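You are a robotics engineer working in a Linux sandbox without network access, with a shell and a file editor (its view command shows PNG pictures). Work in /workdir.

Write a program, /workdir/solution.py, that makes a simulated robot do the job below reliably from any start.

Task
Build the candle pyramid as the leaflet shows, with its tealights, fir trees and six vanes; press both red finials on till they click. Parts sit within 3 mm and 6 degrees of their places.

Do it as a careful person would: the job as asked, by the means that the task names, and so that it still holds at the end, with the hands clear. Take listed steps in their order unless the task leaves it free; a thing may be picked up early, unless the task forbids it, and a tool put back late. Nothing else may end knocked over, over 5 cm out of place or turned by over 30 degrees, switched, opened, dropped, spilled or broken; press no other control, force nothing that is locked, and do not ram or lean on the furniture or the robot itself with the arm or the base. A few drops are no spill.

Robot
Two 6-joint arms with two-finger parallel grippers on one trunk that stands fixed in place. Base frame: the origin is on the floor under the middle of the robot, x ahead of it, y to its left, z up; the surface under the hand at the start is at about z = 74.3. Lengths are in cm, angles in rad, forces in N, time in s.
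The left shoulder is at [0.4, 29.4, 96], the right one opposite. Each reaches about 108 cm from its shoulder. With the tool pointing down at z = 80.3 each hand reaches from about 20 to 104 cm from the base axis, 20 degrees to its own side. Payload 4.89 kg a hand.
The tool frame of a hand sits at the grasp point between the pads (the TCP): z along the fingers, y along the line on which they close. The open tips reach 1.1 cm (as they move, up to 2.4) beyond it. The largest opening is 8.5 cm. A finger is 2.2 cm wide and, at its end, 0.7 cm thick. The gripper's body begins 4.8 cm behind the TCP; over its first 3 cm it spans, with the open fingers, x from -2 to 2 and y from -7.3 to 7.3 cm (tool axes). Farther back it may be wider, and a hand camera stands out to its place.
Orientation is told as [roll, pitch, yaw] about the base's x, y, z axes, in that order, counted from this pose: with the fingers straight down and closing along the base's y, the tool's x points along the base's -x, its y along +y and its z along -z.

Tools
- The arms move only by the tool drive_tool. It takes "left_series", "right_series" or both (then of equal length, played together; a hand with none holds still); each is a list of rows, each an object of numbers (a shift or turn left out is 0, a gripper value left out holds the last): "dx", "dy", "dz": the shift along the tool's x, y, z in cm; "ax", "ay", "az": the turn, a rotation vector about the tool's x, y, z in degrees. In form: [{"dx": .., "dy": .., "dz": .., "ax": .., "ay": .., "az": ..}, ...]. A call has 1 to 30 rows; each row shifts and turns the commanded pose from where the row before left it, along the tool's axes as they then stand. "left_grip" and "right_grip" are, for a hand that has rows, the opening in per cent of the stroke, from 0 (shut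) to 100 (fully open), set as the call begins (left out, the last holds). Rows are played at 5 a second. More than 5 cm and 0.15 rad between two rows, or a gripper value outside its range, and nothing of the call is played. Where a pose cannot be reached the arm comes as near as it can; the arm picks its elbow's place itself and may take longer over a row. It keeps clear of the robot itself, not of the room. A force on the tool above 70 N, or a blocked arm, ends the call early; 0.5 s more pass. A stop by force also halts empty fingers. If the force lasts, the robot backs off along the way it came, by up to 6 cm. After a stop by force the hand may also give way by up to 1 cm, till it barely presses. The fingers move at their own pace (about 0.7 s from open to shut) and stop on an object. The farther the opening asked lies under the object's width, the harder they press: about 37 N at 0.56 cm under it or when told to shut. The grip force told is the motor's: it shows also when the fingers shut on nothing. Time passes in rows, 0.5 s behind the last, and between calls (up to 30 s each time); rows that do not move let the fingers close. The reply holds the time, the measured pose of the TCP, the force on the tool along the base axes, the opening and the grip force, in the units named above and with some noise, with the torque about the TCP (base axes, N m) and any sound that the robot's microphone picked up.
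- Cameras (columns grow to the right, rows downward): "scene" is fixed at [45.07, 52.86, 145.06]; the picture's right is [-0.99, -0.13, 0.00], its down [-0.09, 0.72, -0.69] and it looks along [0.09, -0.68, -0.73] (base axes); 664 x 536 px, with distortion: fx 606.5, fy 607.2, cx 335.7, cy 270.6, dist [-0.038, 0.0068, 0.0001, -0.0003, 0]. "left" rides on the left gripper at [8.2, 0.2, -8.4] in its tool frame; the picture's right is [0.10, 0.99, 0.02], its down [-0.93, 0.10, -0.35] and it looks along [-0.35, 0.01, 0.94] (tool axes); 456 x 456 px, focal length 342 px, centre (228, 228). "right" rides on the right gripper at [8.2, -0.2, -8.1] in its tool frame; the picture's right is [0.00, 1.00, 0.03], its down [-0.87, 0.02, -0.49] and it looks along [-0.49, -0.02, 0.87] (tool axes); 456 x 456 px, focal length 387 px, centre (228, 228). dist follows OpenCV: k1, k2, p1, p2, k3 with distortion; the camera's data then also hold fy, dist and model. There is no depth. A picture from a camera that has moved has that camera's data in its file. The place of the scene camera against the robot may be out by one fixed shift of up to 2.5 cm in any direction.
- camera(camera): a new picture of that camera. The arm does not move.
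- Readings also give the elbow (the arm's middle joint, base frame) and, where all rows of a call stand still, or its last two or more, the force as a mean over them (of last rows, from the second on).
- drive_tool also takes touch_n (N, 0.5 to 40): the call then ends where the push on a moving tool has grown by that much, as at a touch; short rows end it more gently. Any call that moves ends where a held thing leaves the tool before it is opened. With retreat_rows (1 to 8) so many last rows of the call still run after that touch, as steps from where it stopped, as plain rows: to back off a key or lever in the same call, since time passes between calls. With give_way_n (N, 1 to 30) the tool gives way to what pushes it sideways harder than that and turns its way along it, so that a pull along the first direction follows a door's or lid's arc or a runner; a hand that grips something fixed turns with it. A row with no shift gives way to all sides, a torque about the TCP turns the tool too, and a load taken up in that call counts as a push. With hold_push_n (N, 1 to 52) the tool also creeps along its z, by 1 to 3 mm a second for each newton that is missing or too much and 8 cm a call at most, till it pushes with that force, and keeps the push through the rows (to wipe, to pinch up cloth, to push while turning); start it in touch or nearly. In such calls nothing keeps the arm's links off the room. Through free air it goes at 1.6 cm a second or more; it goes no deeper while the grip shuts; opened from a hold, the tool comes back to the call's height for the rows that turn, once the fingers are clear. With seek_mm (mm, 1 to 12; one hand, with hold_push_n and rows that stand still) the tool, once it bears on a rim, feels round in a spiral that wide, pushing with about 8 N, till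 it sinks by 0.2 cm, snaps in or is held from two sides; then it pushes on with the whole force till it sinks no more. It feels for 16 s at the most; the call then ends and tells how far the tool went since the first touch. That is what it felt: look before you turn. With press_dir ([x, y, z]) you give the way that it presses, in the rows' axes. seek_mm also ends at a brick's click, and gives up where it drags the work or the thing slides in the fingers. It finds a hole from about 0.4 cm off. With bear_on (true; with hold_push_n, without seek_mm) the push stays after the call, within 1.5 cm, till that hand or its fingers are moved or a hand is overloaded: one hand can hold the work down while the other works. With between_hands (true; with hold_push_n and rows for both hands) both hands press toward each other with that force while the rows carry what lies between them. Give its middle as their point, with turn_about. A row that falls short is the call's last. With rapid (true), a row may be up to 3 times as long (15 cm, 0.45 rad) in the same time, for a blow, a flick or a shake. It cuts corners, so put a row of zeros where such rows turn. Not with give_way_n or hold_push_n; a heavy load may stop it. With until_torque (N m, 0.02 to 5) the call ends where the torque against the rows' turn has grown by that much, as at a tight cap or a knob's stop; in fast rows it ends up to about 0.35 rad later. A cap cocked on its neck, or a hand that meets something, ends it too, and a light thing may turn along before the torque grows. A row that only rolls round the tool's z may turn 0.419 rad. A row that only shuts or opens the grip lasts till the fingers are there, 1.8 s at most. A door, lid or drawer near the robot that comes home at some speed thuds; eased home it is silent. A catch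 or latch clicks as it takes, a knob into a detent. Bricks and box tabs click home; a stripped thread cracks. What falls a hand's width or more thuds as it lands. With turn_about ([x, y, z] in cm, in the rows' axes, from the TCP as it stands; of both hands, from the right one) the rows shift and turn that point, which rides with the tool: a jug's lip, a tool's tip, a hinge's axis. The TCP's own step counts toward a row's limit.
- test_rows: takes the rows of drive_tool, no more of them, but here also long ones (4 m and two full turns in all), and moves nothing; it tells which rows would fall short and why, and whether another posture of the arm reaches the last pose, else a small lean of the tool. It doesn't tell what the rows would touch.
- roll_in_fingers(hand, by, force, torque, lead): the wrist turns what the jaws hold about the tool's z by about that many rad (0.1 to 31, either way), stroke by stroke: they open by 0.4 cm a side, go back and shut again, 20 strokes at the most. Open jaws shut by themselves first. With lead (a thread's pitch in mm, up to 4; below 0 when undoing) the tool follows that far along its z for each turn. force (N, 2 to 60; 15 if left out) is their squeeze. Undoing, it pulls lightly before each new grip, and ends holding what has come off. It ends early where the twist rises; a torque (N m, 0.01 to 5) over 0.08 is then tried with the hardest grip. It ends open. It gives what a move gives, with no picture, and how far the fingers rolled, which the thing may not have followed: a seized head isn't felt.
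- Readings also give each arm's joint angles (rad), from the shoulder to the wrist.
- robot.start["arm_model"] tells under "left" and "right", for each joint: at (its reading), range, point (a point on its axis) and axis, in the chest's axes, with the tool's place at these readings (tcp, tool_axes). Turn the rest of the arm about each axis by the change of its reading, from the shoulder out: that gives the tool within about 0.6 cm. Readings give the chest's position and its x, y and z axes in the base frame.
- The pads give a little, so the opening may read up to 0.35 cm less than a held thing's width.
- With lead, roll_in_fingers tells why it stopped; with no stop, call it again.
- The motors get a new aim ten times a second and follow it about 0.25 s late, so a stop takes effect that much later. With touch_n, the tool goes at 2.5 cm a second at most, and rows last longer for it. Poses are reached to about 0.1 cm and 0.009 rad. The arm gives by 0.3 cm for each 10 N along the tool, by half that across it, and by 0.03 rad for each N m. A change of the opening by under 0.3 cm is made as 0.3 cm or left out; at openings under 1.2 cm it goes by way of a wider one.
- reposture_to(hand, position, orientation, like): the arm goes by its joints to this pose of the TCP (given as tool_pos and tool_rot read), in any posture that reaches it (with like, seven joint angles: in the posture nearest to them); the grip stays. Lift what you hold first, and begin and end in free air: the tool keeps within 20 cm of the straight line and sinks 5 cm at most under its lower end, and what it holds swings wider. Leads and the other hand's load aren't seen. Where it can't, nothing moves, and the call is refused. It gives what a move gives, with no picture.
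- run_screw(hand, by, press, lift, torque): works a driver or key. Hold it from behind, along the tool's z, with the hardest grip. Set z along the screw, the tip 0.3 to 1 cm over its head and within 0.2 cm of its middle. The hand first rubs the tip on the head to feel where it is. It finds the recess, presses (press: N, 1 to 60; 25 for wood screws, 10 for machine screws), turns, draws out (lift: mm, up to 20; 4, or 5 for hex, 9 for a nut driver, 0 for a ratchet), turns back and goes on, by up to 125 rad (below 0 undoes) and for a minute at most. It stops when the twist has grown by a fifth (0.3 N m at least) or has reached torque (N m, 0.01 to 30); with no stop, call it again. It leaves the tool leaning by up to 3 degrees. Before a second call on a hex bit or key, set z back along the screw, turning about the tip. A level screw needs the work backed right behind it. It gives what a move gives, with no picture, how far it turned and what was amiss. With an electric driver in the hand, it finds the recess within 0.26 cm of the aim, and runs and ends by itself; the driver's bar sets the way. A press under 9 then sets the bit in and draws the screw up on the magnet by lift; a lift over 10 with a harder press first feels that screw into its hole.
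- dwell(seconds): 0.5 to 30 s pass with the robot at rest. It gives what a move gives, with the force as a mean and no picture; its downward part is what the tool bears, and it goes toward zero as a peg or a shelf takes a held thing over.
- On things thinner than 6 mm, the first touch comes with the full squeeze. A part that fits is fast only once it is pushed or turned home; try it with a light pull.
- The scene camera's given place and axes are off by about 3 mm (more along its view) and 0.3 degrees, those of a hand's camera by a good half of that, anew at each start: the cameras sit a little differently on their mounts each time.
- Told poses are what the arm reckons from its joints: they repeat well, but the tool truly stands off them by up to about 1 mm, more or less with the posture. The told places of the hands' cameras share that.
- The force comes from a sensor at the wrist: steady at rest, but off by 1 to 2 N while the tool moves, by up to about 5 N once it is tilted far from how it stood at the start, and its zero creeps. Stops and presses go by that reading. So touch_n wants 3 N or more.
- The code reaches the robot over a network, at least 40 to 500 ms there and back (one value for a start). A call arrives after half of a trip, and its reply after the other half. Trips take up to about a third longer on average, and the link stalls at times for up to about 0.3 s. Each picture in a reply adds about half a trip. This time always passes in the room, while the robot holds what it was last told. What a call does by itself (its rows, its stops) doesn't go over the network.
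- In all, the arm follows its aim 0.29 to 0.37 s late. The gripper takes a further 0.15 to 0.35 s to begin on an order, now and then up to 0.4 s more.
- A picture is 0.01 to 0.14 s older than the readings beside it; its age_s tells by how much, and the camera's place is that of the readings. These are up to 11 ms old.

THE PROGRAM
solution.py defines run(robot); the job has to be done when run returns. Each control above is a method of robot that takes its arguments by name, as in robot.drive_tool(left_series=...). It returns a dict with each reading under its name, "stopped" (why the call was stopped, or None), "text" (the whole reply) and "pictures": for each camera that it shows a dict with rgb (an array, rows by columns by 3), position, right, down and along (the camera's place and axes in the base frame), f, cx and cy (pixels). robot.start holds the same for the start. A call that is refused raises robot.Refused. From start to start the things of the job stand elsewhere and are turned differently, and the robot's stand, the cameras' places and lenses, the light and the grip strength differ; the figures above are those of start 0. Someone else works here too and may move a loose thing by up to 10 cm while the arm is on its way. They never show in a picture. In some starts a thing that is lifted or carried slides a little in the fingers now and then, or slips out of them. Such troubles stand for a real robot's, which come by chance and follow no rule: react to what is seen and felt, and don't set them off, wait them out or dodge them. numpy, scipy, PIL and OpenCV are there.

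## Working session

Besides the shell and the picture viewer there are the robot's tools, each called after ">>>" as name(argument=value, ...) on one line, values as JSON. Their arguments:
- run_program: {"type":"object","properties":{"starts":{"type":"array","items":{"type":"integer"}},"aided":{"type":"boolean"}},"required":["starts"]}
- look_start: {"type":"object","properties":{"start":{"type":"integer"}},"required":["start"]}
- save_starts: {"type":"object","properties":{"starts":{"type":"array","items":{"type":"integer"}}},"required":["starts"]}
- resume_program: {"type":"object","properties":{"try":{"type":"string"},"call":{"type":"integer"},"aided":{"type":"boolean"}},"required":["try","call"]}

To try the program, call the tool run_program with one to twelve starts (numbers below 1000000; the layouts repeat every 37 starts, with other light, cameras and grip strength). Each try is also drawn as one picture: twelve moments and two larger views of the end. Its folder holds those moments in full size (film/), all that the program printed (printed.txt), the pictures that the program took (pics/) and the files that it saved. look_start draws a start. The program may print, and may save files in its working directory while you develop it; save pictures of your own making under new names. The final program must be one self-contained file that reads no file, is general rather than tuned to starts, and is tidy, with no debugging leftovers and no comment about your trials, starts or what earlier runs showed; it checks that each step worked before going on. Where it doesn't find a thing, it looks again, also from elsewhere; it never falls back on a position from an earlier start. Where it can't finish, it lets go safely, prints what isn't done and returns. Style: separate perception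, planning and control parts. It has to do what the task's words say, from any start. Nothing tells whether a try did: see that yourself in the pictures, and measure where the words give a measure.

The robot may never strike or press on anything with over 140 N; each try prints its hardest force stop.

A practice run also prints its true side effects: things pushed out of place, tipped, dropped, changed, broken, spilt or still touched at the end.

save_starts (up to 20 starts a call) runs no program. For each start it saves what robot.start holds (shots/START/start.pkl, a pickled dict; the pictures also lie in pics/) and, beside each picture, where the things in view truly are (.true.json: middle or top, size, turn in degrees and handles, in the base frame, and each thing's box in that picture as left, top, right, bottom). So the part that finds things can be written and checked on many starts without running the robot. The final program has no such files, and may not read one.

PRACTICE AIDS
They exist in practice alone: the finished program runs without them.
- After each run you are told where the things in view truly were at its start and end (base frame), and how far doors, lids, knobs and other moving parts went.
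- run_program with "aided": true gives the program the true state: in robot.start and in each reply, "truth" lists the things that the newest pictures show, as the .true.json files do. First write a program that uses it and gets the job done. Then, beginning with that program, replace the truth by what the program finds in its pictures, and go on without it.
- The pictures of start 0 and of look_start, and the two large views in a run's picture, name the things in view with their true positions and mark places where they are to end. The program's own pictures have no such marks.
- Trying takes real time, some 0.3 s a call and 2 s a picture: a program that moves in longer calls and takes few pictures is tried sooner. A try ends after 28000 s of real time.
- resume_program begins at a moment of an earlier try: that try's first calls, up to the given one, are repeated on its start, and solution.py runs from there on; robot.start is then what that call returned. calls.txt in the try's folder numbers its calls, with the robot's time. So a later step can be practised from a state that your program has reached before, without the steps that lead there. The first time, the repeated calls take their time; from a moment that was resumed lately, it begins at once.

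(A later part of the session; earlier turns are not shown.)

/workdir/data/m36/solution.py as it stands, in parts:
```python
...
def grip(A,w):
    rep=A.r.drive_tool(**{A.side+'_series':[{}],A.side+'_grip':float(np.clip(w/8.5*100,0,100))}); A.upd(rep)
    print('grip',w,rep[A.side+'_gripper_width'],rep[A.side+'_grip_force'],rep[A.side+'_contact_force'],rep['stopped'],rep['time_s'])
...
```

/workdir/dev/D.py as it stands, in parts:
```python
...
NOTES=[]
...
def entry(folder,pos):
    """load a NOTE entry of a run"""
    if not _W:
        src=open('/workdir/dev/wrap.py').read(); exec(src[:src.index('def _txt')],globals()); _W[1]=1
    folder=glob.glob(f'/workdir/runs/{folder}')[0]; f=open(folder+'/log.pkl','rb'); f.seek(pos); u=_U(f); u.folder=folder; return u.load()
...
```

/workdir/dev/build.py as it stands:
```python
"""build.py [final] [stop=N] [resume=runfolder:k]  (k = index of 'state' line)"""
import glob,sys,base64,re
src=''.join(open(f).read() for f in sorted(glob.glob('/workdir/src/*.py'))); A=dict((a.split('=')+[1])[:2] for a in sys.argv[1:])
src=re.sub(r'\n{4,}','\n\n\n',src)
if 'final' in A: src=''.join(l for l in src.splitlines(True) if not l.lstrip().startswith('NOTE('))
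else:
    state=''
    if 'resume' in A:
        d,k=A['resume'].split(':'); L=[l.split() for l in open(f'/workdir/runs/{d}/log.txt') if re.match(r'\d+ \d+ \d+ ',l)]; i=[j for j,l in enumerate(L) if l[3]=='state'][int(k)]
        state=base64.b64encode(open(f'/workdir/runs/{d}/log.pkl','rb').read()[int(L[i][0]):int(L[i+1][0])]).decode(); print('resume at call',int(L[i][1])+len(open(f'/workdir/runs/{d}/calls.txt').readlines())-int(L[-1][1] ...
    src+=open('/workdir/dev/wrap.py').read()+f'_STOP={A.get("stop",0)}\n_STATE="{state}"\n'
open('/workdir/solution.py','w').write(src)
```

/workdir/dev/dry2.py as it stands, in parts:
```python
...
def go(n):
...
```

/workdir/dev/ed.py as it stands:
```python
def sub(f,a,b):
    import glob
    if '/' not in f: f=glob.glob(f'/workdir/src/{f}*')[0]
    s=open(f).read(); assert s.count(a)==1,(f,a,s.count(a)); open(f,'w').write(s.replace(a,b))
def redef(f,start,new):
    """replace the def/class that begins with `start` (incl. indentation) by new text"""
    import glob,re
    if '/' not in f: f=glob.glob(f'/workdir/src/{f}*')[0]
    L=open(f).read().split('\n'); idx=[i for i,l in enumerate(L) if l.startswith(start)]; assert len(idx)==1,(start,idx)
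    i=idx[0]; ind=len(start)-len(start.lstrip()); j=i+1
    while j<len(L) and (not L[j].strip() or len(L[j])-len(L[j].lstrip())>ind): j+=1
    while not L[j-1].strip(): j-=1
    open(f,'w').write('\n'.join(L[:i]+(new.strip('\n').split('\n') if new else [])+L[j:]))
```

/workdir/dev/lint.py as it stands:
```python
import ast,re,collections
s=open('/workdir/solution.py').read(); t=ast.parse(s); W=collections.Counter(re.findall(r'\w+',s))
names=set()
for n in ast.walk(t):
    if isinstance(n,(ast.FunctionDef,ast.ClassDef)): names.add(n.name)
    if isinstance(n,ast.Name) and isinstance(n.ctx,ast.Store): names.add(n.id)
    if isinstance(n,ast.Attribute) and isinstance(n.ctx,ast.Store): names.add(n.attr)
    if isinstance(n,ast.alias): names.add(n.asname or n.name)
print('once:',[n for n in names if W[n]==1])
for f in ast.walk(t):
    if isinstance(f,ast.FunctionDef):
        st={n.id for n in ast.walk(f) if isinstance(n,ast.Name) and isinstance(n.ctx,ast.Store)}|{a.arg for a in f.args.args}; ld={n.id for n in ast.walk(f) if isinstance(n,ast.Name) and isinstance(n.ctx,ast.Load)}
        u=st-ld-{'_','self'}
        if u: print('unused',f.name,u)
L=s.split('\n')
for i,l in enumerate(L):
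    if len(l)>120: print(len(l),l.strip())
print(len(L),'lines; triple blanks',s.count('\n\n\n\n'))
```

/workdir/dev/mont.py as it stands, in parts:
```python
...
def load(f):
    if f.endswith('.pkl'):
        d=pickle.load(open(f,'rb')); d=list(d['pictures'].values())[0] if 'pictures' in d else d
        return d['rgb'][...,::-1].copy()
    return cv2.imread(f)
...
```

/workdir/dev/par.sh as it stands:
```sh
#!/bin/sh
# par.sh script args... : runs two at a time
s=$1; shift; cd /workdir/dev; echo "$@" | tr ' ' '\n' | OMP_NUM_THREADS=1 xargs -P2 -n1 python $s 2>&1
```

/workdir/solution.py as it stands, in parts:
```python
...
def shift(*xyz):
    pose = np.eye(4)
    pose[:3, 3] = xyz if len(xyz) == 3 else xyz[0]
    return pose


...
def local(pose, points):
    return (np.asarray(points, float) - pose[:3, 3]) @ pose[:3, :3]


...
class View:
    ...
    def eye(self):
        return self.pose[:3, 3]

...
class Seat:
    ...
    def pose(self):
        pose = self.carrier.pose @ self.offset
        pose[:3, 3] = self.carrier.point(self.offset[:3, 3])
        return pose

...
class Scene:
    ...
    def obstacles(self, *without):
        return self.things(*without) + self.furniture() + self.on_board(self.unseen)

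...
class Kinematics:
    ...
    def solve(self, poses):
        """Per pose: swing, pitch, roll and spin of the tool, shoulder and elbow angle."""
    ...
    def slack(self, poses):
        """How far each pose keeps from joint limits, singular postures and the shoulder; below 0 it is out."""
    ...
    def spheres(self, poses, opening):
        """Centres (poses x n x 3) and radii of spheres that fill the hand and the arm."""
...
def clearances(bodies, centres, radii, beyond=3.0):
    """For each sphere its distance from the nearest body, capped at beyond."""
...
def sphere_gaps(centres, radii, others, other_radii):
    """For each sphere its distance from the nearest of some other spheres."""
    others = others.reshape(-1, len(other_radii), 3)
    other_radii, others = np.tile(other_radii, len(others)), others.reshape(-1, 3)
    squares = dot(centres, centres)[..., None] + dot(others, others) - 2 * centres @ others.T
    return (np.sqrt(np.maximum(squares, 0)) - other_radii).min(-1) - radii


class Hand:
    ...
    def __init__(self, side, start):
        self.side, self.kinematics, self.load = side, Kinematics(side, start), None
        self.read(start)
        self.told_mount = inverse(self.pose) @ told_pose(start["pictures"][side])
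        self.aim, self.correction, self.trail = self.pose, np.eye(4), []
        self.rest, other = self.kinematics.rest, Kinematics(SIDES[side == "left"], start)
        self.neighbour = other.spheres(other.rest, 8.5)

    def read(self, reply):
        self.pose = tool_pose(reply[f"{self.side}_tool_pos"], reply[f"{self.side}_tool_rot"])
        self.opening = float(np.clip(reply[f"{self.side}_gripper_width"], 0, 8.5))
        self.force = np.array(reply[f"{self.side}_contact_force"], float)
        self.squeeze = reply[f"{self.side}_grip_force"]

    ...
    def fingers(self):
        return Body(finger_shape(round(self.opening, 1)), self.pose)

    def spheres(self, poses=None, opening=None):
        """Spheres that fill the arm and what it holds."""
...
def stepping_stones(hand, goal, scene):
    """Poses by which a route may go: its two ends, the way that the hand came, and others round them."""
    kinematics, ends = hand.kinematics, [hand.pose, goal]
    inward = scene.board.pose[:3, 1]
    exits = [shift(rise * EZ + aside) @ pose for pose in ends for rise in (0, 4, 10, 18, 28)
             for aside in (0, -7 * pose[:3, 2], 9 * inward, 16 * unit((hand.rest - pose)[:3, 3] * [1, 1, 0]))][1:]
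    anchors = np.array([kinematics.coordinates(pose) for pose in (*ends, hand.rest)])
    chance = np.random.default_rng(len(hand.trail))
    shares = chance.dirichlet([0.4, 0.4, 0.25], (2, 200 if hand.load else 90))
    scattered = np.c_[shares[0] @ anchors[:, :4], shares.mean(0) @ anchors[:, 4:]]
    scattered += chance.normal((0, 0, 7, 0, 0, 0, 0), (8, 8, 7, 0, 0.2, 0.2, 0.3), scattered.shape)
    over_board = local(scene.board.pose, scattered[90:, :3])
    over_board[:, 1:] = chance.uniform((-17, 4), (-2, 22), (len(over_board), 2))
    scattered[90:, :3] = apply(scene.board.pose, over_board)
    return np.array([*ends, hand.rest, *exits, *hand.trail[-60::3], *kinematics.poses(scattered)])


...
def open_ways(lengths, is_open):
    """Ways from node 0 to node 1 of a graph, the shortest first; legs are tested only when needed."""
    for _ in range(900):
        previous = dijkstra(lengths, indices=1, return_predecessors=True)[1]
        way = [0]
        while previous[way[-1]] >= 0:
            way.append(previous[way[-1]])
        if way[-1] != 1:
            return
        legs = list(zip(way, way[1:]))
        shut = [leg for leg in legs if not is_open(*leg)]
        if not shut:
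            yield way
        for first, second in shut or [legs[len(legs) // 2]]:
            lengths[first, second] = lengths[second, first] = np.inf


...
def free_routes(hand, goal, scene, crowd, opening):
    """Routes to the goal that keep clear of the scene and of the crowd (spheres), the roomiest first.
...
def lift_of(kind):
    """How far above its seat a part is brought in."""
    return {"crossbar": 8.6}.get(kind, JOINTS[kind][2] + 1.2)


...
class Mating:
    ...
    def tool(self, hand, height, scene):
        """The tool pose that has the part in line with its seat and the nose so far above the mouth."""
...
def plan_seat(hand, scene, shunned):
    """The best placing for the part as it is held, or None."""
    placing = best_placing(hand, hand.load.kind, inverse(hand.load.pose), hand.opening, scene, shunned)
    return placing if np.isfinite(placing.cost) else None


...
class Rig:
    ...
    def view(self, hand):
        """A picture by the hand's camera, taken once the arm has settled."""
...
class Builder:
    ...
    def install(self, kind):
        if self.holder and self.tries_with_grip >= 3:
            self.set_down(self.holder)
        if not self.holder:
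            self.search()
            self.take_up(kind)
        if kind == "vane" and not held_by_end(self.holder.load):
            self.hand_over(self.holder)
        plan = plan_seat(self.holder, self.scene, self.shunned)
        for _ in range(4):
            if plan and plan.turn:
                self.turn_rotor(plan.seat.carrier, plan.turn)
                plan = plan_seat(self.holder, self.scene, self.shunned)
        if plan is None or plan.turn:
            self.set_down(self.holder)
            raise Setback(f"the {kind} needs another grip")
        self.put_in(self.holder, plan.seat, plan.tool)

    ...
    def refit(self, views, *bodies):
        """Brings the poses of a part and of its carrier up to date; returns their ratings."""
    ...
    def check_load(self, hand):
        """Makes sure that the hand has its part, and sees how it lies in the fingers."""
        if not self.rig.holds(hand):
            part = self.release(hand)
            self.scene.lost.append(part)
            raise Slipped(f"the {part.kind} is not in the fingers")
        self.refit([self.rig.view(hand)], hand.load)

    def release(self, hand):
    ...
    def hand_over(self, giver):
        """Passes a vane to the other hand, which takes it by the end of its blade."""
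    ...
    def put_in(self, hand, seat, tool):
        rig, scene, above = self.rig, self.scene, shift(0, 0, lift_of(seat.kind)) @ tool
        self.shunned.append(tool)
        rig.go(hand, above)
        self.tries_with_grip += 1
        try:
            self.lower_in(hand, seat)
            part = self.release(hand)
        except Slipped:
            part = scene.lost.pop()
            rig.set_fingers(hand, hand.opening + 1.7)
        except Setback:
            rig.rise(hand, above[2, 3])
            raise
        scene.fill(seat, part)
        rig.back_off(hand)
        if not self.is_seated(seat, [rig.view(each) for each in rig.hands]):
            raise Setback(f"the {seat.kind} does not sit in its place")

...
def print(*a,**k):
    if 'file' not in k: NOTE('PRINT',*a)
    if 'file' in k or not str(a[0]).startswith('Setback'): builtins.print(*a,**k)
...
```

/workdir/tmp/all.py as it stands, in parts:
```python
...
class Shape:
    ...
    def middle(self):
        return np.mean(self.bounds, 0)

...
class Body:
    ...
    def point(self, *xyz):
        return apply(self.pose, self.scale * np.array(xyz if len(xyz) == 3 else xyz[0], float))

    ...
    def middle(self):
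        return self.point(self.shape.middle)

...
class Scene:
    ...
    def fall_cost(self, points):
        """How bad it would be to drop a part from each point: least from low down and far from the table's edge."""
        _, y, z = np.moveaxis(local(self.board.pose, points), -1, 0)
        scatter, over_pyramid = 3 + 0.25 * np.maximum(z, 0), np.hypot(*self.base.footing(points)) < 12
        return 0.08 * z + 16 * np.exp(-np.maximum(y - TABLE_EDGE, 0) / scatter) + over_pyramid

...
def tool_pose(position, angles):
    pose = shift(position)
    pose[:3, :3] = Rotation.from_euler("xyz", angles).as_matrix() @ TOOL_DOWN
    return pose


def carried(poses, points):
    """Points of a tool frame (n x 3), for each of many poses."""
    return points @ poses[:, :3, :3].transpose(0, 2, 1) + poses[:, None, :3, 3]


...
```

```bash
cd /workdir && for d in runs/035_*; do echo $d; grep -h " PRINT\| pyramid \| turning" $d/log.txt | cut -d' ' -f3- | sed 's/PRINT Setback: //' | cut -c1-70 | tr '\n' '|'; echo; done; tail -42 runs/035_start12/log.txt | cut -c1-150
```

```text
runs/035_start12
234 the base is not clearly seen in its place.|252 pyramid 0.64 [-0.01 -2.80 -0.03]|1588 a vane is no longer where it was.|1940 no free way for the left arm.|1940 no free way for the left arm.|1940 no free way for the left arm.|1940 no free way for the left arm.|1940 no free way for the left arm.|1940 no free way for the left arm.|1940 no free way for the left arm.|1940 no free way for the left arm.|1940 no free way for the left arm.|1940 PRINT Stopped: no free way for the left arm. Not done: 1 x vane.|
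runs/035_start26
839 the base is not clearly seen in its place.|867 pyramid 0.69 [-0.16 -2.56 -0.00]|1735 turning hub -45.00 9|1742 the hub is not clearly seen in its place.|1762 pyramid 0.55 [-6.20 6.11 0.02]|1792 the vane is not over its place.|2062 turning hub -120.00 22|2217 turning hub -60.00 12|2326 PRINT The pyramid is built.|
runs/035_start4
111 a vane is no longer where it was.|297 a finial is no longer where it was.|600 a finial is no longer where it was.|967 the turntable is not clearly seen in its place.|987 pyramid 0.60 [-0.22 -3.44 0.02]|1566 turning hub -45.00 9|1570 the hub is not clearly seen in its place.|1589 pyramid 0.51 [-4.14 8.04 0.06]|1612 the vane is not over its place.|1620 turning hub -30.00 7|1769 turning hub 75.00 15|1901 turning hub -135.00 25|2039 turning hub -75.00 15|2128 PRINT The pyramid is built.|
runs/035_start452
394 the turntable is not over its place.|419 the turntable is not over its place.|446 the turntable is not over its place.|471 the left arm did not arrive (out of reach).|749 the turntable is not clearly seen in its place.|766 pyramid 0.69 [-0.07 -2.04 0.01]|797 the tree is not over its place.|1582 turning hub -15.00 4|1588 the hub is not clearly seen in its place.|1604 pyramid 0.54 [5.85 4.11 0.02]|1634 the vane is not over its place.|1645 turning hub -15.00 4|1670 a vane slipped out of the fingers.|2052 no free way for the right arm.|2102 turning hub 60.00 12|2177 PRINT The pyramid is built.|
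1873601 866 1807 refit vane 0.47 [0.06 0.10 0.08] [2.10 1.10 -0.95]
1880389 866 1807 route left 1.80 18
1880430 870 1816 route right 1.80 11
1880472 873 1821 route right 1.80 14
1880514 876 1827 refit vane 0.51 [0.00 -0.08 -0.03] [-2.03 -1.04 0.51] hub 0.55 [0.01 -0.03 -0.02] [-0.19 0.14 -0.85]
1889492 877 1830 miss [-0.01 -0.03 -0.04]
1889673 878 1834 felt False 1.64 -0.05 [-3.30 1.60 1.20]
1889905 882 1837 refit vane 0.59 [0.08 -0.08 0.12] [-1.36 3.99 0.32] hub 0.57 [-0.04 -0.01 0.01] [0.12 1.45 -0.68]
1897882 882 1837 placed vane [0.11 -0.00 0.11] [-0.33 3.36 0.65]
1898127 882 1837 state
1943466 882 1837 route right 1.80 14
1943508 885 1844 route right 1.80 15
1943550 888 1849 inspected vane 0.46 0.14 19.65
1951098 888 1849 pickup vane right 6.26 1.08 31.46 [26.90 -34.18 77.75]
1951365 888 1849 route right 1.80 15
1951407 891 1857 there vane 0.95 0.99 0.59
1951580 891 1857 checked
1961836 894 1864 gripped False 1.08 1.12 62.10 [-0.60 0.40 1.70]
1962070 896 1866 refit vane 0.43 [0.21 -0.15 -0.19] [-1.30 -4.70 -0.97]
1968850 896 1866 route right 1.80 14
1968892 899 1873 route left 1.80 12
1968933 902 1879 route left 1.80 12
1968974 905 1886 refit vane 0.49 [-0.03 -0.01 -0.01] [1.14 -0.96 0.71]
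1977603 905 1886 route right 1.80 3
1977645 907 1890 route left 1.80 14
1977686 911 1895 refit vane 0.52 [-0.01 -0.02 0.01] [0.59 0.10 -0.46]
1987000 914 1903 gripped False 0.24 0.29 70.60 [-2.10 1.10 0.30]
1987234 917 1907 refit vane 0.57 [-0.01 -0.03 0.02] [0.94 1.55 -2.83]
1994013 917 1907 route right 1.80 9
1994055 919 1940 PRINT Setback: no free way for the left arm.
1994118 919 1940 PRINT Setback: no free way for the left arm.
1994181 919 1940 PRINT Setback: no free way for the left arm.
1994244 919 1940 PRINT Setback: no free way for the left arm.
1994307 919 1940 PRINT Setback: no free way for the left arm.
1994370 919 1940 PRINT Setback: no free way for the left arm.
1994433 919 1940 PRINT Setback: no free way for the left arm.
1994496 919 1940 PRINT Setback: no free way for the left arm.
1994559 919 1940 PRINT Setback: no free way for the left arm.
1994622 919 1940 PRINT Stopped: no free way for the left arm. Not done: 1 x vane.
1994705 919 1940 route left 1.80 21
1994746 925 1989 route left 1.80 24
1994787 927 1995 end 1226.15
```

```bash
cd /workdir && awk '$3>=350 && $3<=560' runs/035_start452/log.txt | grep -v " route \| there \| checked" | cut -d' ' -f2- | cut -c1-170; sed -n 28,126p src/50_kinematics.py
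```

```text
209 368 gripped False 1.35 1.27 68.80 [-2.60 1.00 -0.80]
210 369 stopped stopped in row 6 (left hand): the held thing left the tool; the comman 0.51 13.10
212 370 refit turntable 0.12 [0.08 0.05 0.02] [-0.05 -0.94 32.58]
223 390 refit turntable 0.08 [-1.88 -0.04 0.43] [2.69 14.49 30.40] base 0.49 [-0.14 -0.08 0.03] [-0.01 -0.14 0.17]
224 390 refit turntable 0.10 [-0.25 -0.05 0.06] [-0.97 0.66 -41.92]
225 394 PRINT Setback: the turntable is not over its place.
237 416 refit turntable 0.08 [-2.75 0.03 1.24] [0.22 26.19 2.55] base 0.50 [0.01 0.03 0.05] [-0.01 -0.00 -0.04]
238 416 refit turntable 0.07 [-0.15 0.09 0.00] [-0.01 1.01 -29.68]
239 419 PRINT Setback: the turntable is not over its place.
251 443 refit turntable 0.08 [-3.05 -0.08 1.26] [5.42 27.84 26.06] base 0.46 [0.02 -0.03 -0.05] [-0.04 -0.03 0.02]
252 443 refit turntable 0.05 [-0.26 -0.09 0.21] [-0.61 -1.03 -60.03]
253 446 PRINT Setback: the turntable is not over its place.
260 471 stopped out of reach 1.40 0.20
260 471 PRINT Setback: the left arm did not arrive (out of reach).
261 471 refused left -0.28  
262 471 refused left -0.28  
263 471 refused left 0.02  
264 471 refused left -0.51  
265 471 refused left -0.13  
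313 539 turntable [0.19 0.10 0.04 0.02]
313 539 turntable [0.44 0.23 0.19 0.16]
313 539 collected {}
319 549 inspected turntable 0.59 0.17 22.76
319 549 pickup turntable right 2.68 1.35 32.24 [40.33 8.44 81.93]


def tool_pose(position, angles):
    pose = shift(position)
    pose[:3, :3] = Rotation.from_euler("xyz", angles).as_matrix() @ TOOL_DOWN
    return pose


def carried(poses, points):
    """Points of a tool frame (n x 3), for each of many poses."""
    return points @ poses[:, :3, :3].transpose(0, 2, 1) + poses[:, None, :3, 3]


class Kinematics:
    """Closed-form joint angles of one arm, elbow up. The right arm mirrors the left one."""

    def __init__(self, side, start):
        model = start["arm_model"][side]
        points, axes = np.array(model["point"]), np.array(model["axis"])
        self.mirror = np.array([1.0, 1.0 if side == "left" else -1.0, 1.0])
        self.root = np.array(start["chest position"]) + points[0]
        self.upper = norm(cross(points[3] - points[1], axes[1]))
        self.fore = norm(cross(points[4] - points[3], axes[1]))
        self.aside = abs(dot(points[5] - points[0], axes[1]))
        self.neck = abs(dot(points[6] - points[5], axes[5]))
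        self.tool = abs(dot(model["tcp"] - points[5], axes[6]))
        self.rest = tool_pose(self.root + self.mirror * [33, 10, 15], np.zeros(3))

    def solve(self, poses):
        """Per pose: swing, pitch, roll and spin of the tool, shoulder and elbow angle."""
        poses = np.reshape(poses, (-1, 4, 4))
        axes = poses[:, :3, :3] * self.mirror * self.mirror[:, None] @ TOOL_DOWN
        wrist = (poses[:, :3, 3] - self.root) * self.mirror + self.tool * axes[:, :, 2]
        spread = np.maximum(norm(wrist[:, :2]), self.aside + 0.1)
        swing = np.arctan2(wrist[:, 1], wrist[:, 0]) + np.arcsin(self.aside / spread)
        ahead, across = heading(swing), heading(swing + np.pi / 2)
        pitch = np.arctan2(dot(ahead, axes[:, :, 2]), axes[:, 2, 2])
        roll = -np.arcsin(np.clip(dot(across, axes[:, :, 2]), -1, 1))
        spin = np.arctan2(dot(across, axes[:, :, 0]), dot(across, axes[:, :, 1]))
        out, up = dot(wrist, ahead) - self.neck * np.cos(pitch), wrist[:, 2] + self.neck * np.sin(pitch)
        cosine = (out ** 2 + up ** 2 - self.upper ** 2 - self.fore ** 2) / (2 * self.upper * self.fore)
        elbow = np.arccos(np.clip(cosine, -1, 1))
        shoulder = np.arctan2(out, up) - np.arctan2(self.fore * np.sin(elbow),
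                                                    self.upper + self.fore * np.cos(elbow))
        return np.stack([swing, pitch, roll, spin, shoulder, elbow], 1)

    def slack(self, poses):
        """How far each pose keeps from joint limits, singular postures and the shoulder; below 0 it is out."""
        swing, pitch, roll, spin, shoulder, elbow = self.solve(poses).T
        wrist = shoulder + elbow - pitch
        hand = carried(np.reshape(poses, (-1, 4, 4)), np.array([(0, 0, 0), (7, 0, -10), (0, 0, -12), (0, 0, -25)]))
        room = norm((hand - self.root) * self.mirror + 14.5 * heading(swing + np.pi / 2)[:, None]).min(1)
        return np.min([1.6 - abs(swing), 1.75 - abs(pitch), 1.3 - abs(roll), 2.98 - abs(spin), shoulder + 0.9,
                       1.85 - shoulder, elbow - 0.2, 2.84 - elbow, wrist + 0.2, 4.5 - wrist, (room - 13) / 10], 0)

    def spheres(self, poses, opening):
        """Centres (poses x n x 3) and radii of spheres that fill the hand and the arm."""
        poses = np.reshape(poses, (-1, 4, 4))
        swing, pitch, _, _, shoulder, elbow = self.solve(poses).T[..., None]
        ahead, across = heading(swing[:, 0]), heading(swing[:, 0] + np.pi / 2)
        bend = self.upper * (np.sin(shoulder) * ahead + np.cos(shoulder) * EZ)
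        fore = self.fore * (np.sin(shoulder + elbow) * ahead + np.cos(shoulder + elbow) * EZ)
        neck = np.cos(pitch) * ahead - np.sin(pitch) * EZ
        links = [(bend + fore - self.aside * across + k * neck, 5.0) for k in (-3, 3)]
        links += [(bend + fore + k * across, 5.0) for k in (-6, 2)]
        links += [(bend + k * fore - 0.7 * across, 5.0) for k in (0.85, 0.68, 0.51, 0.34, 0.17)]
        links += [(bend - 2 * across, 7.0)] + [(k * bend - 14.5 * across, 7.5) for k in (1, 0.75, 0.5, 0.25, 0)]
        arm = np.stack([centre for centre, _ in links], 1) * self.mirror + self.root
        hand = hand_spheres(round(opening, 1))
        return np.hstack([carried(poses, hand[:, :3]), arm]), np.r_[hand[:, 3], [r for _, r in links]]

    def coordinates(self, pose):
        return np.r_[pose[:3, 3], self.solve(pose)[0, :4]]

    def poses(self, coordinates):
        swing = Rotation.from_euler("z", coordinates[:, 3:4])
        axes = (swing * Rotation.from_euler("YXZ", coordinates[:, 4:])).as_matrix() @ TOOL_DOWN
        poses = np.tile(np.eye(4), (len(coordinates), 1, 1))
        poses[:, :3, :3] = axes * self.mirror * self.mirror[:, None]
        poses[:, :3, 3] = coordinates[:, :3]
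        return poses

    def travel(self, pose, goals):
        """Roughly the seconds that it takes from a pose to each goal."""
        goals = np.reshape(goals, (-1, 4, 4))
        swing, pitch, roll, spin = (self.solve(goals) - self.solve(pose)).T[:4]
        turning = np.sqrt((swing + spin) ** 2 + pitch ** 2 + roll ** 2)
        return np.maximum(turning / 0.7, norm(goals[:, :3, 3] - pose[:3, 3]) / 23)

    def route(self, waypoints):
        """Poses one row apart through the waypoints, with rounded corners and soft ends."""
        knots = [self.coordinates(pose) for pose in waypoints]
        fine = np.vstack([np.linspace(a, b, 12) for a, b in zip(knots, knots[1:])])
        poses = self.poses(fine)
        turns = norm(turn_vector(poses[:-1, :3, :3].transpose(0, 2, 1) @ poses[1:, :3, :3]))
        clock = np.r_[0, np.cumsum(np.maximum(norm(np.diff(fine[:, :3], axis=0)) / 4.7, turns / 0.14) + 1e-9)]
        ticks = np.linspace(-1, clock[-1] + 1, int(np.ceil(clock[-1])) + 3)[1:, None] + np.linspace(-1, 1, 7)
        return self.poses(np.stack([np.interp(ticks, clock, column).mean(1) for column in fine.T], 1))
```

```bash
cd /workdir && cp tmp/final_032.py solution.py && cd dev && cat > t.py <<'E'
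from D import *
F='035_start12'
B=entry(F,1898127)[1]; sc=B.scene; L,R=B.rig.hands; e=entry(F,1987234); v=e[2][0]
sc.loose=[]; L.load=e[4][0][0]; L.pose=L.aim=v.tools['left']; L.opening=.29; R.pose=R.aim=R.rest; R.opening=2
print('left',local(sc.board.pose,L.pose[:3,3]),L.kinematics.solve(L.pose),L.kinematics.slack(L.pose))
p=plan_seat(L,sc,[]); goal=shift(0,0,lift_of('vane'))@p.tool; print(p.cost,p.turn,local(sc.base.pose,goal[:3,3]),L.kinematics.solve(goal),L.kinematics.slack(goal))
for g in (goal,L.rest):
    ends,radii=L.spheres([L.pose,g],.29); gaps=sphere_gaps(ends,radii,*R.spheres()); print(gaps.min(1),radii[gaps.argmin(1)],clearances(sc.obstacles(),ends,radii).min(1))
    NOTES.clear(); t=time.time(); r=next(free_routes(L,g,sc,R.spheres(),.29),None); print(NOTES,time.time()-t)
pickle.dump(0,open('/tmp/x','wb'))
E
OMP_NUM_THREADS=1 python t.py
```

```text
left [29.59 -4.96  7.89] [[-0.72  0.16 -0.67  0.28  0.97  0.99]] [0.63]
6.930917692702987 1.0471975511965974 [ 1.69  9.08 22.18] [[-0.24  0.94 -0.87 -0.89  0.75  1.11]] [0.43]
[19.03 34.29] [0.  7.5] [3.   0.49]
[('route', 'left', 1.8, 12)] 0.7549874782562256
[19.03 24.42] [0.  7.5] [3. 3.]
[('route', 'left', 1.8, 28)] 5.826167821884155
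```

```bash
cd /workdir/dev && cat > t.py <<'E'
import D
from D import *
F='035_start12'
B=entry(F,1898127)[1]; sc=B.scene; L,R=B.rig.hands; e=entry(F,1987234); v=e[2][0]
sc.loose=[]; L.load=e[4][0][0]; L.pose=L.aim=v.tools['left']; L.opening=.29; R.pose=R.aim=R.rest; R.opening=2
wait=tool_pose(sc.board.point(-36,-14,14),np.zeros(3)); trail=L.trail; pen=float(sys.argv[1]); N=[0]
def open_ways(lengths, is_open):
    for _ in range(900):
        N[0]+=1
        previous = dijkstra(lengths, indices=1, return_predecessors=True)[1]
        way = [0]
        while previous[way[-1]] >= 0:
            way.append(previous[way[-1]])
        if way[-1] != 1:
            return
        legs = list(zip(way, way[1:]))
        shut = [leg for leg in legs if not is_open(*leg)]
        if not shut:
            yield way
        for first, second in shut or [legs[len(legs) // 2]]:
            lengths[first, second] = lengths[second, first] = np.inf
            lengths[[first,second]]+=pen
D.open_ways=open_ways
out=[]
for k in range(8):
    L.trail=[L.pose]*k; NOTES.clear(); N[0]=0; t=time.time(); r=next(free_routes(L,wait,sc,R.spheres(),.29),None)
    out.append(f'{N[0]}it {time.time()-t:.0f}s '+('none' if r is None else f'{NOTES[-1][2]} {NOTES[-1][3]} {(1+sc.fall_cost(carried(r,L.load.middle[None]))).mean()*NOTES[-1][3]/5:.0f}'))
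print(pen,' | '.join(out))
E
./par.sh t.py 0 0.2 0.6 2
```

```text
0.2 715it 6s 1.8 20 19 | 656it 6s 1.8 21 17 | 818it 7s 1.8 24 18 | 757it 7s 1.8 23 18 | 772it 7s 1.8 21 21 | 1696it 15s 1.2 22 18 | 500it 5s 1.8 23 16 | 863it 8s 1.8 20 20
0.6 317it 4s 1.8 20 19 | 314it 4s 1.8 21 17 | 397it 5s 1.8 21 21 | 368it 4s 1.8 23 18 | 338it 4s 1.8 21 21 | 410it 5s 1.8 21 21 | 279it 4s 1.8 23 16 | 375it 5s 1.8 20 20
2.0 174it 3s 1.8 20 19 | 176it 3s 1.8 21 21 | 202it 3s 1.8 21 21 | 196it 3s 1.8 21 21 | 178it 3s 1.8 21 21 | 208it 3s 1.8 21 21 | 193it 3s 1.8 23 16 | 194it 3s 1.8 20 20
0.0 2700it 22s none | 2503it 20s 0.6 27 13 | 2700it 22s none | 2700it 22s none | 2700it 22s none | 2700it 22s none | 2700it 21s none | 2700it 22s none
```

```bash
cd /workdir/dev && cat > e.py <<'E'
from ed import *
sub('55','''    """Ways from node 0 to node 1 of a graph, the shortest first; legs are tested only when needed."""
''','''    """Short ways from node 0 to node 1 of a graph. Legs are tested as needed; a shut one makes its ends dearer."""
''')
sub('55','''            lengths[first, second] = lengths[second, first] = np.inf
''','''            lengths[first, second] = lengths[second, first] = np.inf
            lengths[[first, second]] += 0.8
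''')
sub('55','''    chance = np.random.default_rng(len(hand.trail))
''','')
sub('55','''    kinematics, ends = hand.kinematics, [hand.pose, goal]
''','''    kinematics, chance, ends = hand.kinematics, hand.chance, [hand.pose, goal]
''')
sub('55','''        self.aim, self.correction, self.trail = self.pose, np.eye(4), []
''','''        self.aim, self.correction, self.trail, self.chance = self.pose, np.eye(4), [], np.random.default_rng(0)
''')
sub('80','''        rig.go(hand, above)
        self.tries_with_grip += 1
''','''        rig.go(hand, above)
''')
sub('80','''            self.hand_over(self.holder)
''','''            self.hand_over(self.holder)
        self.tries_with_grip += 1
''')
sub('80','''        self.refit([self.rig.view(hand)], hand.load)
''','''        if self.refit([self.rig.view(hand)], hand.load)[0] < 0.15:
            self.tries_with_grip += 1
''')
sub('80','''"""Makes sure that the hand has its part, and sees how it lies in the fingers."""''','''"""Makes sure that the hand has its part, and sees how it lies in the fingers; doubt counts against the grip."""''')
E
python e.py; ./par.sh dry2.py 4 12 0 8; cd ..; python dev/build.py final; python dev/lint.py; awk 'length>120' solution.py; grep -h " refit [a-z]* 0\.[01][0-9] \[[^]]*\] \[[^]]*\]$" runs/02[6-9]*/log.txt runs/03*/log.txt | awk '$6<0.15{print $5}' | sort | uniq -c
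```

```text
4 built 20 sim 1291 cpu 134 turns 4 {}
   tiers [184, 0, 0] rows 1023
12 built 20 sim 1239 cpu 155 turns 1 {}
   tiers [175, 1, 1] rows 884
0 built 20 sim 1246 cpu 139 turns 3 {}
   tiers [185, 0, 0] rows 877
8 built 20 sim 1261 cpu 156 turns 2 {}
   tiers [180, 0, 0] rows 892
once: ['__getitem__']
2759 lines; triple blanks 0
      3 hub
      1 tealight
      4 turntable
      4 vane
```

```bash
cd /workdir && python dev/build.py && python -c "import ast;ast.parse(open('solution.py').read())" && cat > dev/sb3.sh <<'E'
#!/bin/sh
for d in /workdir/runs/$1_*; do printf "%s: " $(basename $d); grep -h " PRINT Setback\| pyramid 0\| stopped \| shove " $d/log.txt | cut -d' ' -f3- | sed 's/PRINT Setback: //; s/stopped in row.*left the tool.*comman[a-z]*/slide/' | cut -c1-70 | tr '\n' '|'; echo; done
E
chmod +x dev/sb3.sh
```

```text
(no output)
```

>>> run_program(starts=[449,562,675,788,902,793])

```text
start 449: the program ran to its end; ended at 2496 s after 1238 calls; force stops 0; side effects: none; picture: runs/036_start449/film.png
truly, at the start (base frame, cm): red tealight middle [37.9, 8.9, 76.0], turned -50.0 degrees; red tealight middle [38.7, -0.2, 76.0], turned 138.0 degrees; red tealight middle [24.9, 9.5, 75.6], turned -116.0 degrees; red tealight middle [37.5, -13.4, 76.0], turned 18.0 degrees; turntable with spindle middle [53.7, 21.3, 85.5], turned -85.0 degrees; green fir tree middle [37.4, 15.6, 78.3], turned -24.0 degrees; green fir tree middle [44.9, 22.6, 78.3], turned -17.0 degrees; green fir tree middle [52.0, 43.8, 77.4], turned -68.0 degrees; turned post middle [52.9, 30.1, 83.2], turned -85.0 degrees; turned post middle [52.4, 35.9, 83.2], turned 65.0 degrees; brown crossbar middle [31.4, -0.9, 76.6], turned 96.0 degrees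; slotted vane hub middle [61.7, -28.8, 77.2], turned 62.0 degrees; wooden vane middle [50.4, -28.0, 76.2], turned 177.0 degrees; wooden vane middle [36.5, -36.2, 76.1], turned -64.0 degrees; wooden vane middle [37.2, -20.9, 76.3], turned 79.0 degrees; wooden vane middle [29.5, -22.2, 75.8], turned 111.0 degrees
truly, at the end (base frame, cm): red tealight middle [57.3, -5.5, 78.0], turned -66.0 degrees; red tealight middle [47.4, -6.5, 78.0], turned 89.0 degrees; red tealight middle [46.2, 5.6, 78.0], turned -76.0 degrees; red tealight middle [56.2, 6.5, 78.0], turned 17.0 degrees; turntable with spindle middle [51.8, 0.0, 86.4], turned -142.0 degrees; green fir tree middle [50.8, -2.5, 81.1], turned -23.0 degrees; green fir tree middle [54.5, 0.3, 81.1], turned 15.0 degrees; green fir tree middle [50.1, 2.2, 81.1], turned -51.0 degrees; turned post middle [50.9, 9.8, 83.6], turned -77.0 degrees; turned post middle [52.7, -9.7, 83.6], turned 21.0 degrees; brown crossbar middle [51.8, 0.0, 89.8], turned 96.0 degrees; slotted vane hub middle [51.8, -0.1, 96.2], turned -160.0 degrees; wooden vane middle [46.1, -2.1, 95.9], turned -160.0 degrees; wooden vane middle [52.8, 5.9, 95.9], turned 80.0 degrees; wooden vane middle [47.2, 3.9, 95.9], turned 139.0 degrees; wooden vane middle [57.5, 1.9, 95.9], turned 20.0 degrees
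The pyramid is built.

start 562: the program ran to its end; ended at 1907 s after 968 calls; force stops 0; side effects: none; picture: runs/036_start562/film.png
truly, at the start (base frame, cm): red tealight middle [62.5, 5.0, 75.2], turned -62.0 degrees; red tealight middle [64.6, -1.9, 75.2], turned 175.0 degrees; red tealight middle [65.2, -7.9, 75.2], turned -148.0 degrees; red tealight middle [66.8, -13.9, 75.2], turned -65.0 degrees; turntable with spindle middle [76.8, 18.9, 84.9], turned -77.0 degrees; green fir tree middle [62.9, 11.6, 77.6], turned -79.0 degrees; green fir tree middle [71.5, 13.2, 77.6], turned 151.0 degrees; green fir tree middle [69.0, 33.8, 77.6], turned 14.0 degrees; turned post middle [74.8, 27.6, 82.5], turned -107.0 degrees; turned post middle [73.4, 33.4, 82.5], turned 85.0 degrees; brown crossbar middle [58.9, -5.7, 75.8], turned 104.0 degrees; slotted vane hub middle [89.9, -30.0, 76.4], turned 120.0 degrees; wooden vane middle [63.6, -27.7, 76.2], turned -77.0 degrees; wooden vane middle [61.3, -40.0, 75.0], turned -43.0 degrees; wooden vane middle [71.2, -25.9, 76.2], turned -77.0 degrees; wooden vane middle [75.3, -35.1, 75.6], turned 117.0 degrees
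truly, at the end (base frame, cm): red tealight middle [81.2, 4.3, 77.2], turned -31.0 degrees; red tealight middle [74.2, -10.0, 77.2], turned 119.0 degrees; red tealight middle [71.4, 2.0, 77.2], turned -85.0 degrees; red tealight middle [84.0, -7.7, 77.2], turned -109.0 degrees; turntable with spindle middle [77.7, -2.9, 85.8], turned -114.0 degrees; green fir tree middle [78.0, -5.6, 80.4], turned -40.0 degrees; green fir tree middle [79.9, -1.3, 80.4], turned 31.0 degrees; green fir tree middle [75.1, -1.8, 80.4], turned -23.0 degrees; turned post middle [80.0, -12.5, 83.0], turned -131.0 degrees; turned post middle [75.4, 6.8, 83.0], turned 60.0 degrees; brown crossbar middle [77.8, -2.9, 89.3], turned 103.0 degrees; slotted vane hub middle [77.7, -2.9, 95.9], turned -89.0 degrees; wooden vane middle [72.4, -6.1, 95.5], turned -149.0 degrees; wooden vane middle [72.4, 0.2, 95.5], turned 151.0 degrees; wooden vane middle [77.7, 3.3, 95.5], turned 91.0 degrees; wooden vane middle [77.8, -9.1, 95.5], turned -89.0 degrees
The pyramid is built.

start 675: the program ran to its end; ended at 1811 s after 957 calls; force stops 0; side effects: none; picture: runs/036_start675/film.png
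truly, at the start (base frame, cm): red tealight middle [39.9, 1.0, 74.8], turned -175.0 degrees; red tealight middle [41.0, -3.9, 74.8], turned 116.0 degrees; red tealight middle [41.8, -13.5, 74.8], turned 25.0 degrees; red tealight middle [42.5, -21.0, 74.8], turned 96.0 degrees; turntable with spindle middle [54.5, 13.5, 84.0], turned -82.0 degrees; green fir tree middle [38.1, 6.9, 77.0], turned 49.0 degrees; green fir tree middle [38.8, 12.3, 77.0], turned -46.0 degrees; green fir tree middle [56.6, 29.0, 77.0], turned -109.0 degrees; turned post middle [54.2, 19.9, 81.6], turned 70.0 degrees; turned post middle [52.4, 27.7, 81.7], turned -82.0 degrees; brown crossbar middle [34.2, -8.9, 75.3], turned 91.0 degrees; slotted vane hub middle [65.0, -33.7, 75.9], turned -162.0 degrees; wooden vane middle [32.7, -31.0, 74.2], turned -67.0 degrees; wooden vane middle [40.0, -46.3, 75.0], turned -3.0 degrees; wooden vane middle [45.5, -28.7, 75.6], turned -82.0 degrees; wooden vane middle [47.3, -40.5, 75.6], turned -82.0 degrees
truly, at the end (base frame, cm): red tealight middle [48.0, -2.1, 76.7], turned -112.0 degrees; red tealight middle [49.7, -13.8, 76.7], turned 52.0 degrees; red tealight middle [59.3, -12.4, 76.7], turned -1.0 degrees; red tealight middle [57.6, -0.7, 76.7], turned 146.0 degrees; turntable with spindle middle [53.7, -7.3, 84.9], turned -131.0 degrees; green fir tree middle [51.7, -5.6, 79.7], turned -12.0 degrees; green fir tree middle [53.2, -10.0, 79.7], turned -29.0 degrees; green fir tree middle [56.2, -6.4, 79.7], turned -101.0 degrees; turned post middle [52.3, 2.1, 82.2], turned 32.0 degrees; turned post middle [55.0, -16.7, 82.2], turned -113.0 degrees; brown crossbar middle [53.7, -7.3, 88.2], turned 98.0 degrees; slotted vane hub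 middle [53.7, -7.3, 94.5], turned 29.0 degrees; wooden vane middle [48.6, -4.3, 94.1], turned 149.0 degrees; wooden vane middle [58.8, -10.3, 94.1], turned -31.0 degrees; wooden vane middle [53.7, -1.4, 94.1], turned 89.0 degrees; wooden vane middle [48.5, -10.2, 94.1], turned -151.0 degrees
The pyramid is built.

start 788: the program ran to its end; ended at 2145 s after 1087 calls; force stops 0; side effects: none; picture: runs/036_start788/film.png
truly, at the start (base frame, cm): red tealight middle [63.4, 25.4, 75.3], turned -91.0 degrees; red tealight middle [65.1, 8.6, 75.3], turned 91.0 degrees; red tealight middle [58.3, 21.6, 75.3], turned 178.0 degrees; red tealight middle [52.6, 4.0, 74.4], turned -118.0 degrees; turntable with spindle middle [79.7, 26.0, 84.4], turned -85.0 degrees; green fir tree middle [72.7, 26.8, 77.5], turned -170.0 degrees; green fir tree middle [66.3, 20.2, 77.5], turned -46.0 degrees; green fir tree middle [84.5, 45.7, 76.7], turned -41.0 degrees; turned post middle [78.9, 34.4, 82.2], turned -85.0 degrees; turned post middle [78.4, 40.1, 82.2], turned -71.0 degrees; brown crossbar middle [59.3, 5.2, 75.8], turned 98.0 degrees; slotted vane hub middle [84.4, -13.4, 76.4], turned -85.0 degrees; wooden vane middle [59.2, -17.0, 75.8], turned 51.0 degrees; wooden vane middle [63.7, -27.2, 75.7], turned 93.0 degrees; wooden vane middle [68.8, -15.3, 76.2], turned -85.0 degrees; wooden vane middle [69.9, -27.1, 76.2], turned -85.0 degrees
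truly, at the end (base frame, cm): red tealight middle [83.3, 0.1, 77.2], turned -108.0 degrees; red tealight middle [82.1, 11.7, 77.2], turned 51.0 degrees; red tealight middle [73.7, -0.9, 77.2], turned 177.0 degrees; red tealight middle [72.6, 10.9, 77.2], turned -130.0 degrees; turntable with spindle middle [77.9, 5.5, 85.3], turned -125.0 degrees; green fir tree middle [80.3, 6.6, 80.1], turned 49.0 degrees; green fir tree middle [77.7, 2.9, 80.1], turned -10.0 degrees; green fir tree middle [75.7, 7.0, 80.1], turned -42.0 degrees; turned post middle [77.0, 14.8, 82.6], turned -112.0 degrees; turned post middle [78.8, -4.0, 82.6], turned -110.0 degrees; brown crossbar middle [77.9, 5.4, 88.6], turned 95.0 degrees; slotted vane hub middle [77.9, 5.5, 94.8], turned 76.0 degrees; wooden vane middle [72.3, 3.9, 94.5], turned -165.0 degrees; wooden vane middle [82.1, 1.4, 94.4], turned -44.0 degrees; wooden vane middle [73.7, 9.5, 94.5], turned 136.0 degrees; wooden vane middle [83.6, 7.0, 94.4], turned 15.0 degrees
The pyramid is built.

start 902: the program ran to its end; ended at 1928 s after 1003 calls; force stops 0; side effects: none; picture: runs/036_start902/film.png
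truly, at the start (base frame, cm): red tealight middle [38.4, -2.8, 75.7], turned -72.0 degrees; red tealight middle [37.0, -8.9, 75.7], turned 66.0 degrees; red tealight middle [26.7, -1.2, 75.2], turned -27.0 degrees; red tealight middle [25.9, -9.2, 75.3], turned -35.0 degrees; turntable with spindle middle [31.8, 13.6, 85.0], turned 70.0 degrees; green fir tree middle [41.5, 5.2, 77.9], turned 77.0 degrees; green fir tree middle [50.1, 3.8, 77.9], turned -29.0 degrees; green fir tree middle [42.9, 17.1, 77.9], turned -123.0 degrees; turned post middle [58.5, 15.6, 82.8], turned -96.0 degrees; turned post middle [59.1, 21.4, 82.8], turned -112.0 degrees; brown crossbar middle [30.8, -11.9, 76.2], turned 88.0 degrees; slotted vane hub middle [54.0, -33.8, 76.8], turned -96.0 degrees; wooden vane middle [29.0, -30.2, 75.6], turned -58.0 degrees; wooden vane middle [22.5, -50.3, 74.7], turned -93.0 degrees; wooden vane middle [37.8, -32.5, 76.6], turned -96.0 degrees; wooden vane middle [32.7, -51.6, 75.5], turned 138.0 degrees
truly, at the end (base frame, cm): red tealight middle [45.7, -18.8, 77.6], turned -115.0 degrees; red tealight middle [55.7, -20.0, 77.6], turned 21.0 degrees; red tealight middle [57.0, -8.0, 77.6], turned -58.0 degrees; red tealight middle [47.1, -6.9, 77.6], turned -69.0 degrees; turntable with spindle middle [51.4, -13.5, 86.0], turned 18.0 degrees; green fir tree middle [52.2, -16.1, 80.7], turned 135.0 degrees; green fir tree middle [53.2, -11.5, 80.7], turned -126.0 degrees; green fir tree middle [48.8, -12.9, 80.7], turned -168.0 degrees; turned post middle [52.4, -3.8, 83.2], turned -134.0 degrees; turned post middle [50.3, -23.1, 83.2], turned -164.0 degrees; brown crossbar middle [51.4, -13.5, 89.4], turned 84.0 degrees; slotted vane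 hub middle [51.4, -13.4, 95.8], turned 153.0 degrees; wooden vane middle [46.4, -16.8, 95.4], turned -147.0 degrees; wooden vane middle [51.1, -7.4, 95.4], turned 93.0 degrees; wooden vane middle [56.5, -10.2, 95.4], turned 33.0 degrees; wooden vane middle [46.0, -10.7, 95.4], turned 153.0 degrees
The pyramid is built.

start 793: the program ran to its end; ended at 2148 s after 1198 calls; force stops 0; side effects: none; picture: runs/036_start793/film.png
truly, at the start (base frame, cm): red tealight middle [41.1, 7.3, 74.8], turned 38.0 degrees; red tealight middle [45.0, -3.0, 74.8], turned 28.0 degrees; red tealight middle [45.4, -10.5, 74.8], turned 16.0 degrees; red tealight middle [43.2, -17.4, 74.8], turned 27.0 degrees; turntable with spindle middle [57.4, 14.1, 83.8], turned -81.0 degrees; green fir tree middle [49.1, 13.6, 77.0], turned 9.0 degrees; green fir tree middle [43.9, 15.7, 77.0], turned 101.0 degrees; green fir tree middle [37.2, 20.6, 77.0], turned -50.0 degrees; turned post middle [56.1, 22.4, 81.6], turned -81.0 degrees; turned post middle [55.2, 27.9, 81.6], turned -81.0 degrees; brown crossbar middle [37.6, -9.2, 75.3], turned -81.0 degrees; slotted vane hub middle [64.3, -24.4, 75.9], turned -81.0 degrees; wooden vane middle [41.8, -28.4, 75.7], turned -81.0 degrees; wooden vane middle [43.6, -39.9, 75.7], turned -81.0 degrees; wooden vane middle [49.0, -27.3, 75.7], turned -81.0 degrees; wooden vane middle [55.2, -49.1, 74.2], turned 105.0 degrees
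truly, at the end (base frame, cm): red tealight middle [52.9, -12.7, 76.7], turned 20.0 degrees; red tealight middle [51.2, -1.3, 76.7], turned 84.0 degrees; red tealight middle [62.4, -11.3, 76.7], turned -11.0 degrees; red tealight middle [60.6, 0.2, 76.7], turned 61.0 degrees; turntable with spindle middle [56.9, -6.3, 84.7], turned -76.0 degrees; green fir tree middle [54.3, -6.9, 79.6], turned 30.0 degrees; green fir tree middle [58.7, -8.2, 79.6], turned -158.0 degrees; green fir tree middle [57.6, -3.8, 79.6], turned 164.0 degrees; turned post middle [55.4, 2.9, 82.1], turned -117.0 degrees; turned post middle [58.3, -15.5, 82.1], turned -121.0 degrees; brown crossbar middle [56.9, -6.3, 88.0], turned -81.0 degrees; slotted vane hub middle [56.8, -6.3, 94.1], turned 147.0 degrees; wooden vane middle [61.7, -9.4, 93.8], turned -33.0 degrees; wooden vane middle [56.5, -12.0, 93.8], turned -93.0 degrees; wooden vane middle [62.0, -3.6, 93.8], turned 27.0 degrees; wooden vane middle [52.0, -3.1, 93.7], turned 147.0 degrees
Stopped: no way to press a finial. Not done: the click of a finial.
```

```bash
cd /workdir && dev/sb3.sh 036
```

```text
036_start449: 731 stopped stopped in row 11 (left hand): the held thing left the too|731 a post slipped out of the fingers.|806 the post is not over its place.|965 the post does not go in.|1143 the post does not go in.|1483 the finial needs another grip.|2357 the vane is not over its place.|
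036_start562: 982 the finial needs another grip.|
036_start675: 1654 stopped stopped in row 9 (right hand): the held thing left the to|1654 a vane slipped out of the fingers.|
036_start788: 1242 a vane is not where it was.|1525 stopped stopped in row 6 (right hand): the held thing left the to|1525 a vane slipped out of the fingers.|1926 the vane is not over its place.|1949 the vane is not over its place.|
036_start793: 1069 the finial does not go in.|1105 the finial needs another grip.|1241 the finial is not clearly seen in its place.|1258 pyramid 0.65 [0.06 0.02 0.08]|2148 no way to press a finial.|2148 no way to press a finial.|2148 no way to press a finial.|2148 no way to press a finial.|2148 no way to press a finial.|2148 no way to press a finial.|2148 no way to press a finial.|2148 no way to press a finial.|2148 no way to press a finial.|
036_start902: 1011 a vane is no longer where it was.|1778 stopped slide 0.00 51.60|1778 a vane slipped out of the fingers.|
```

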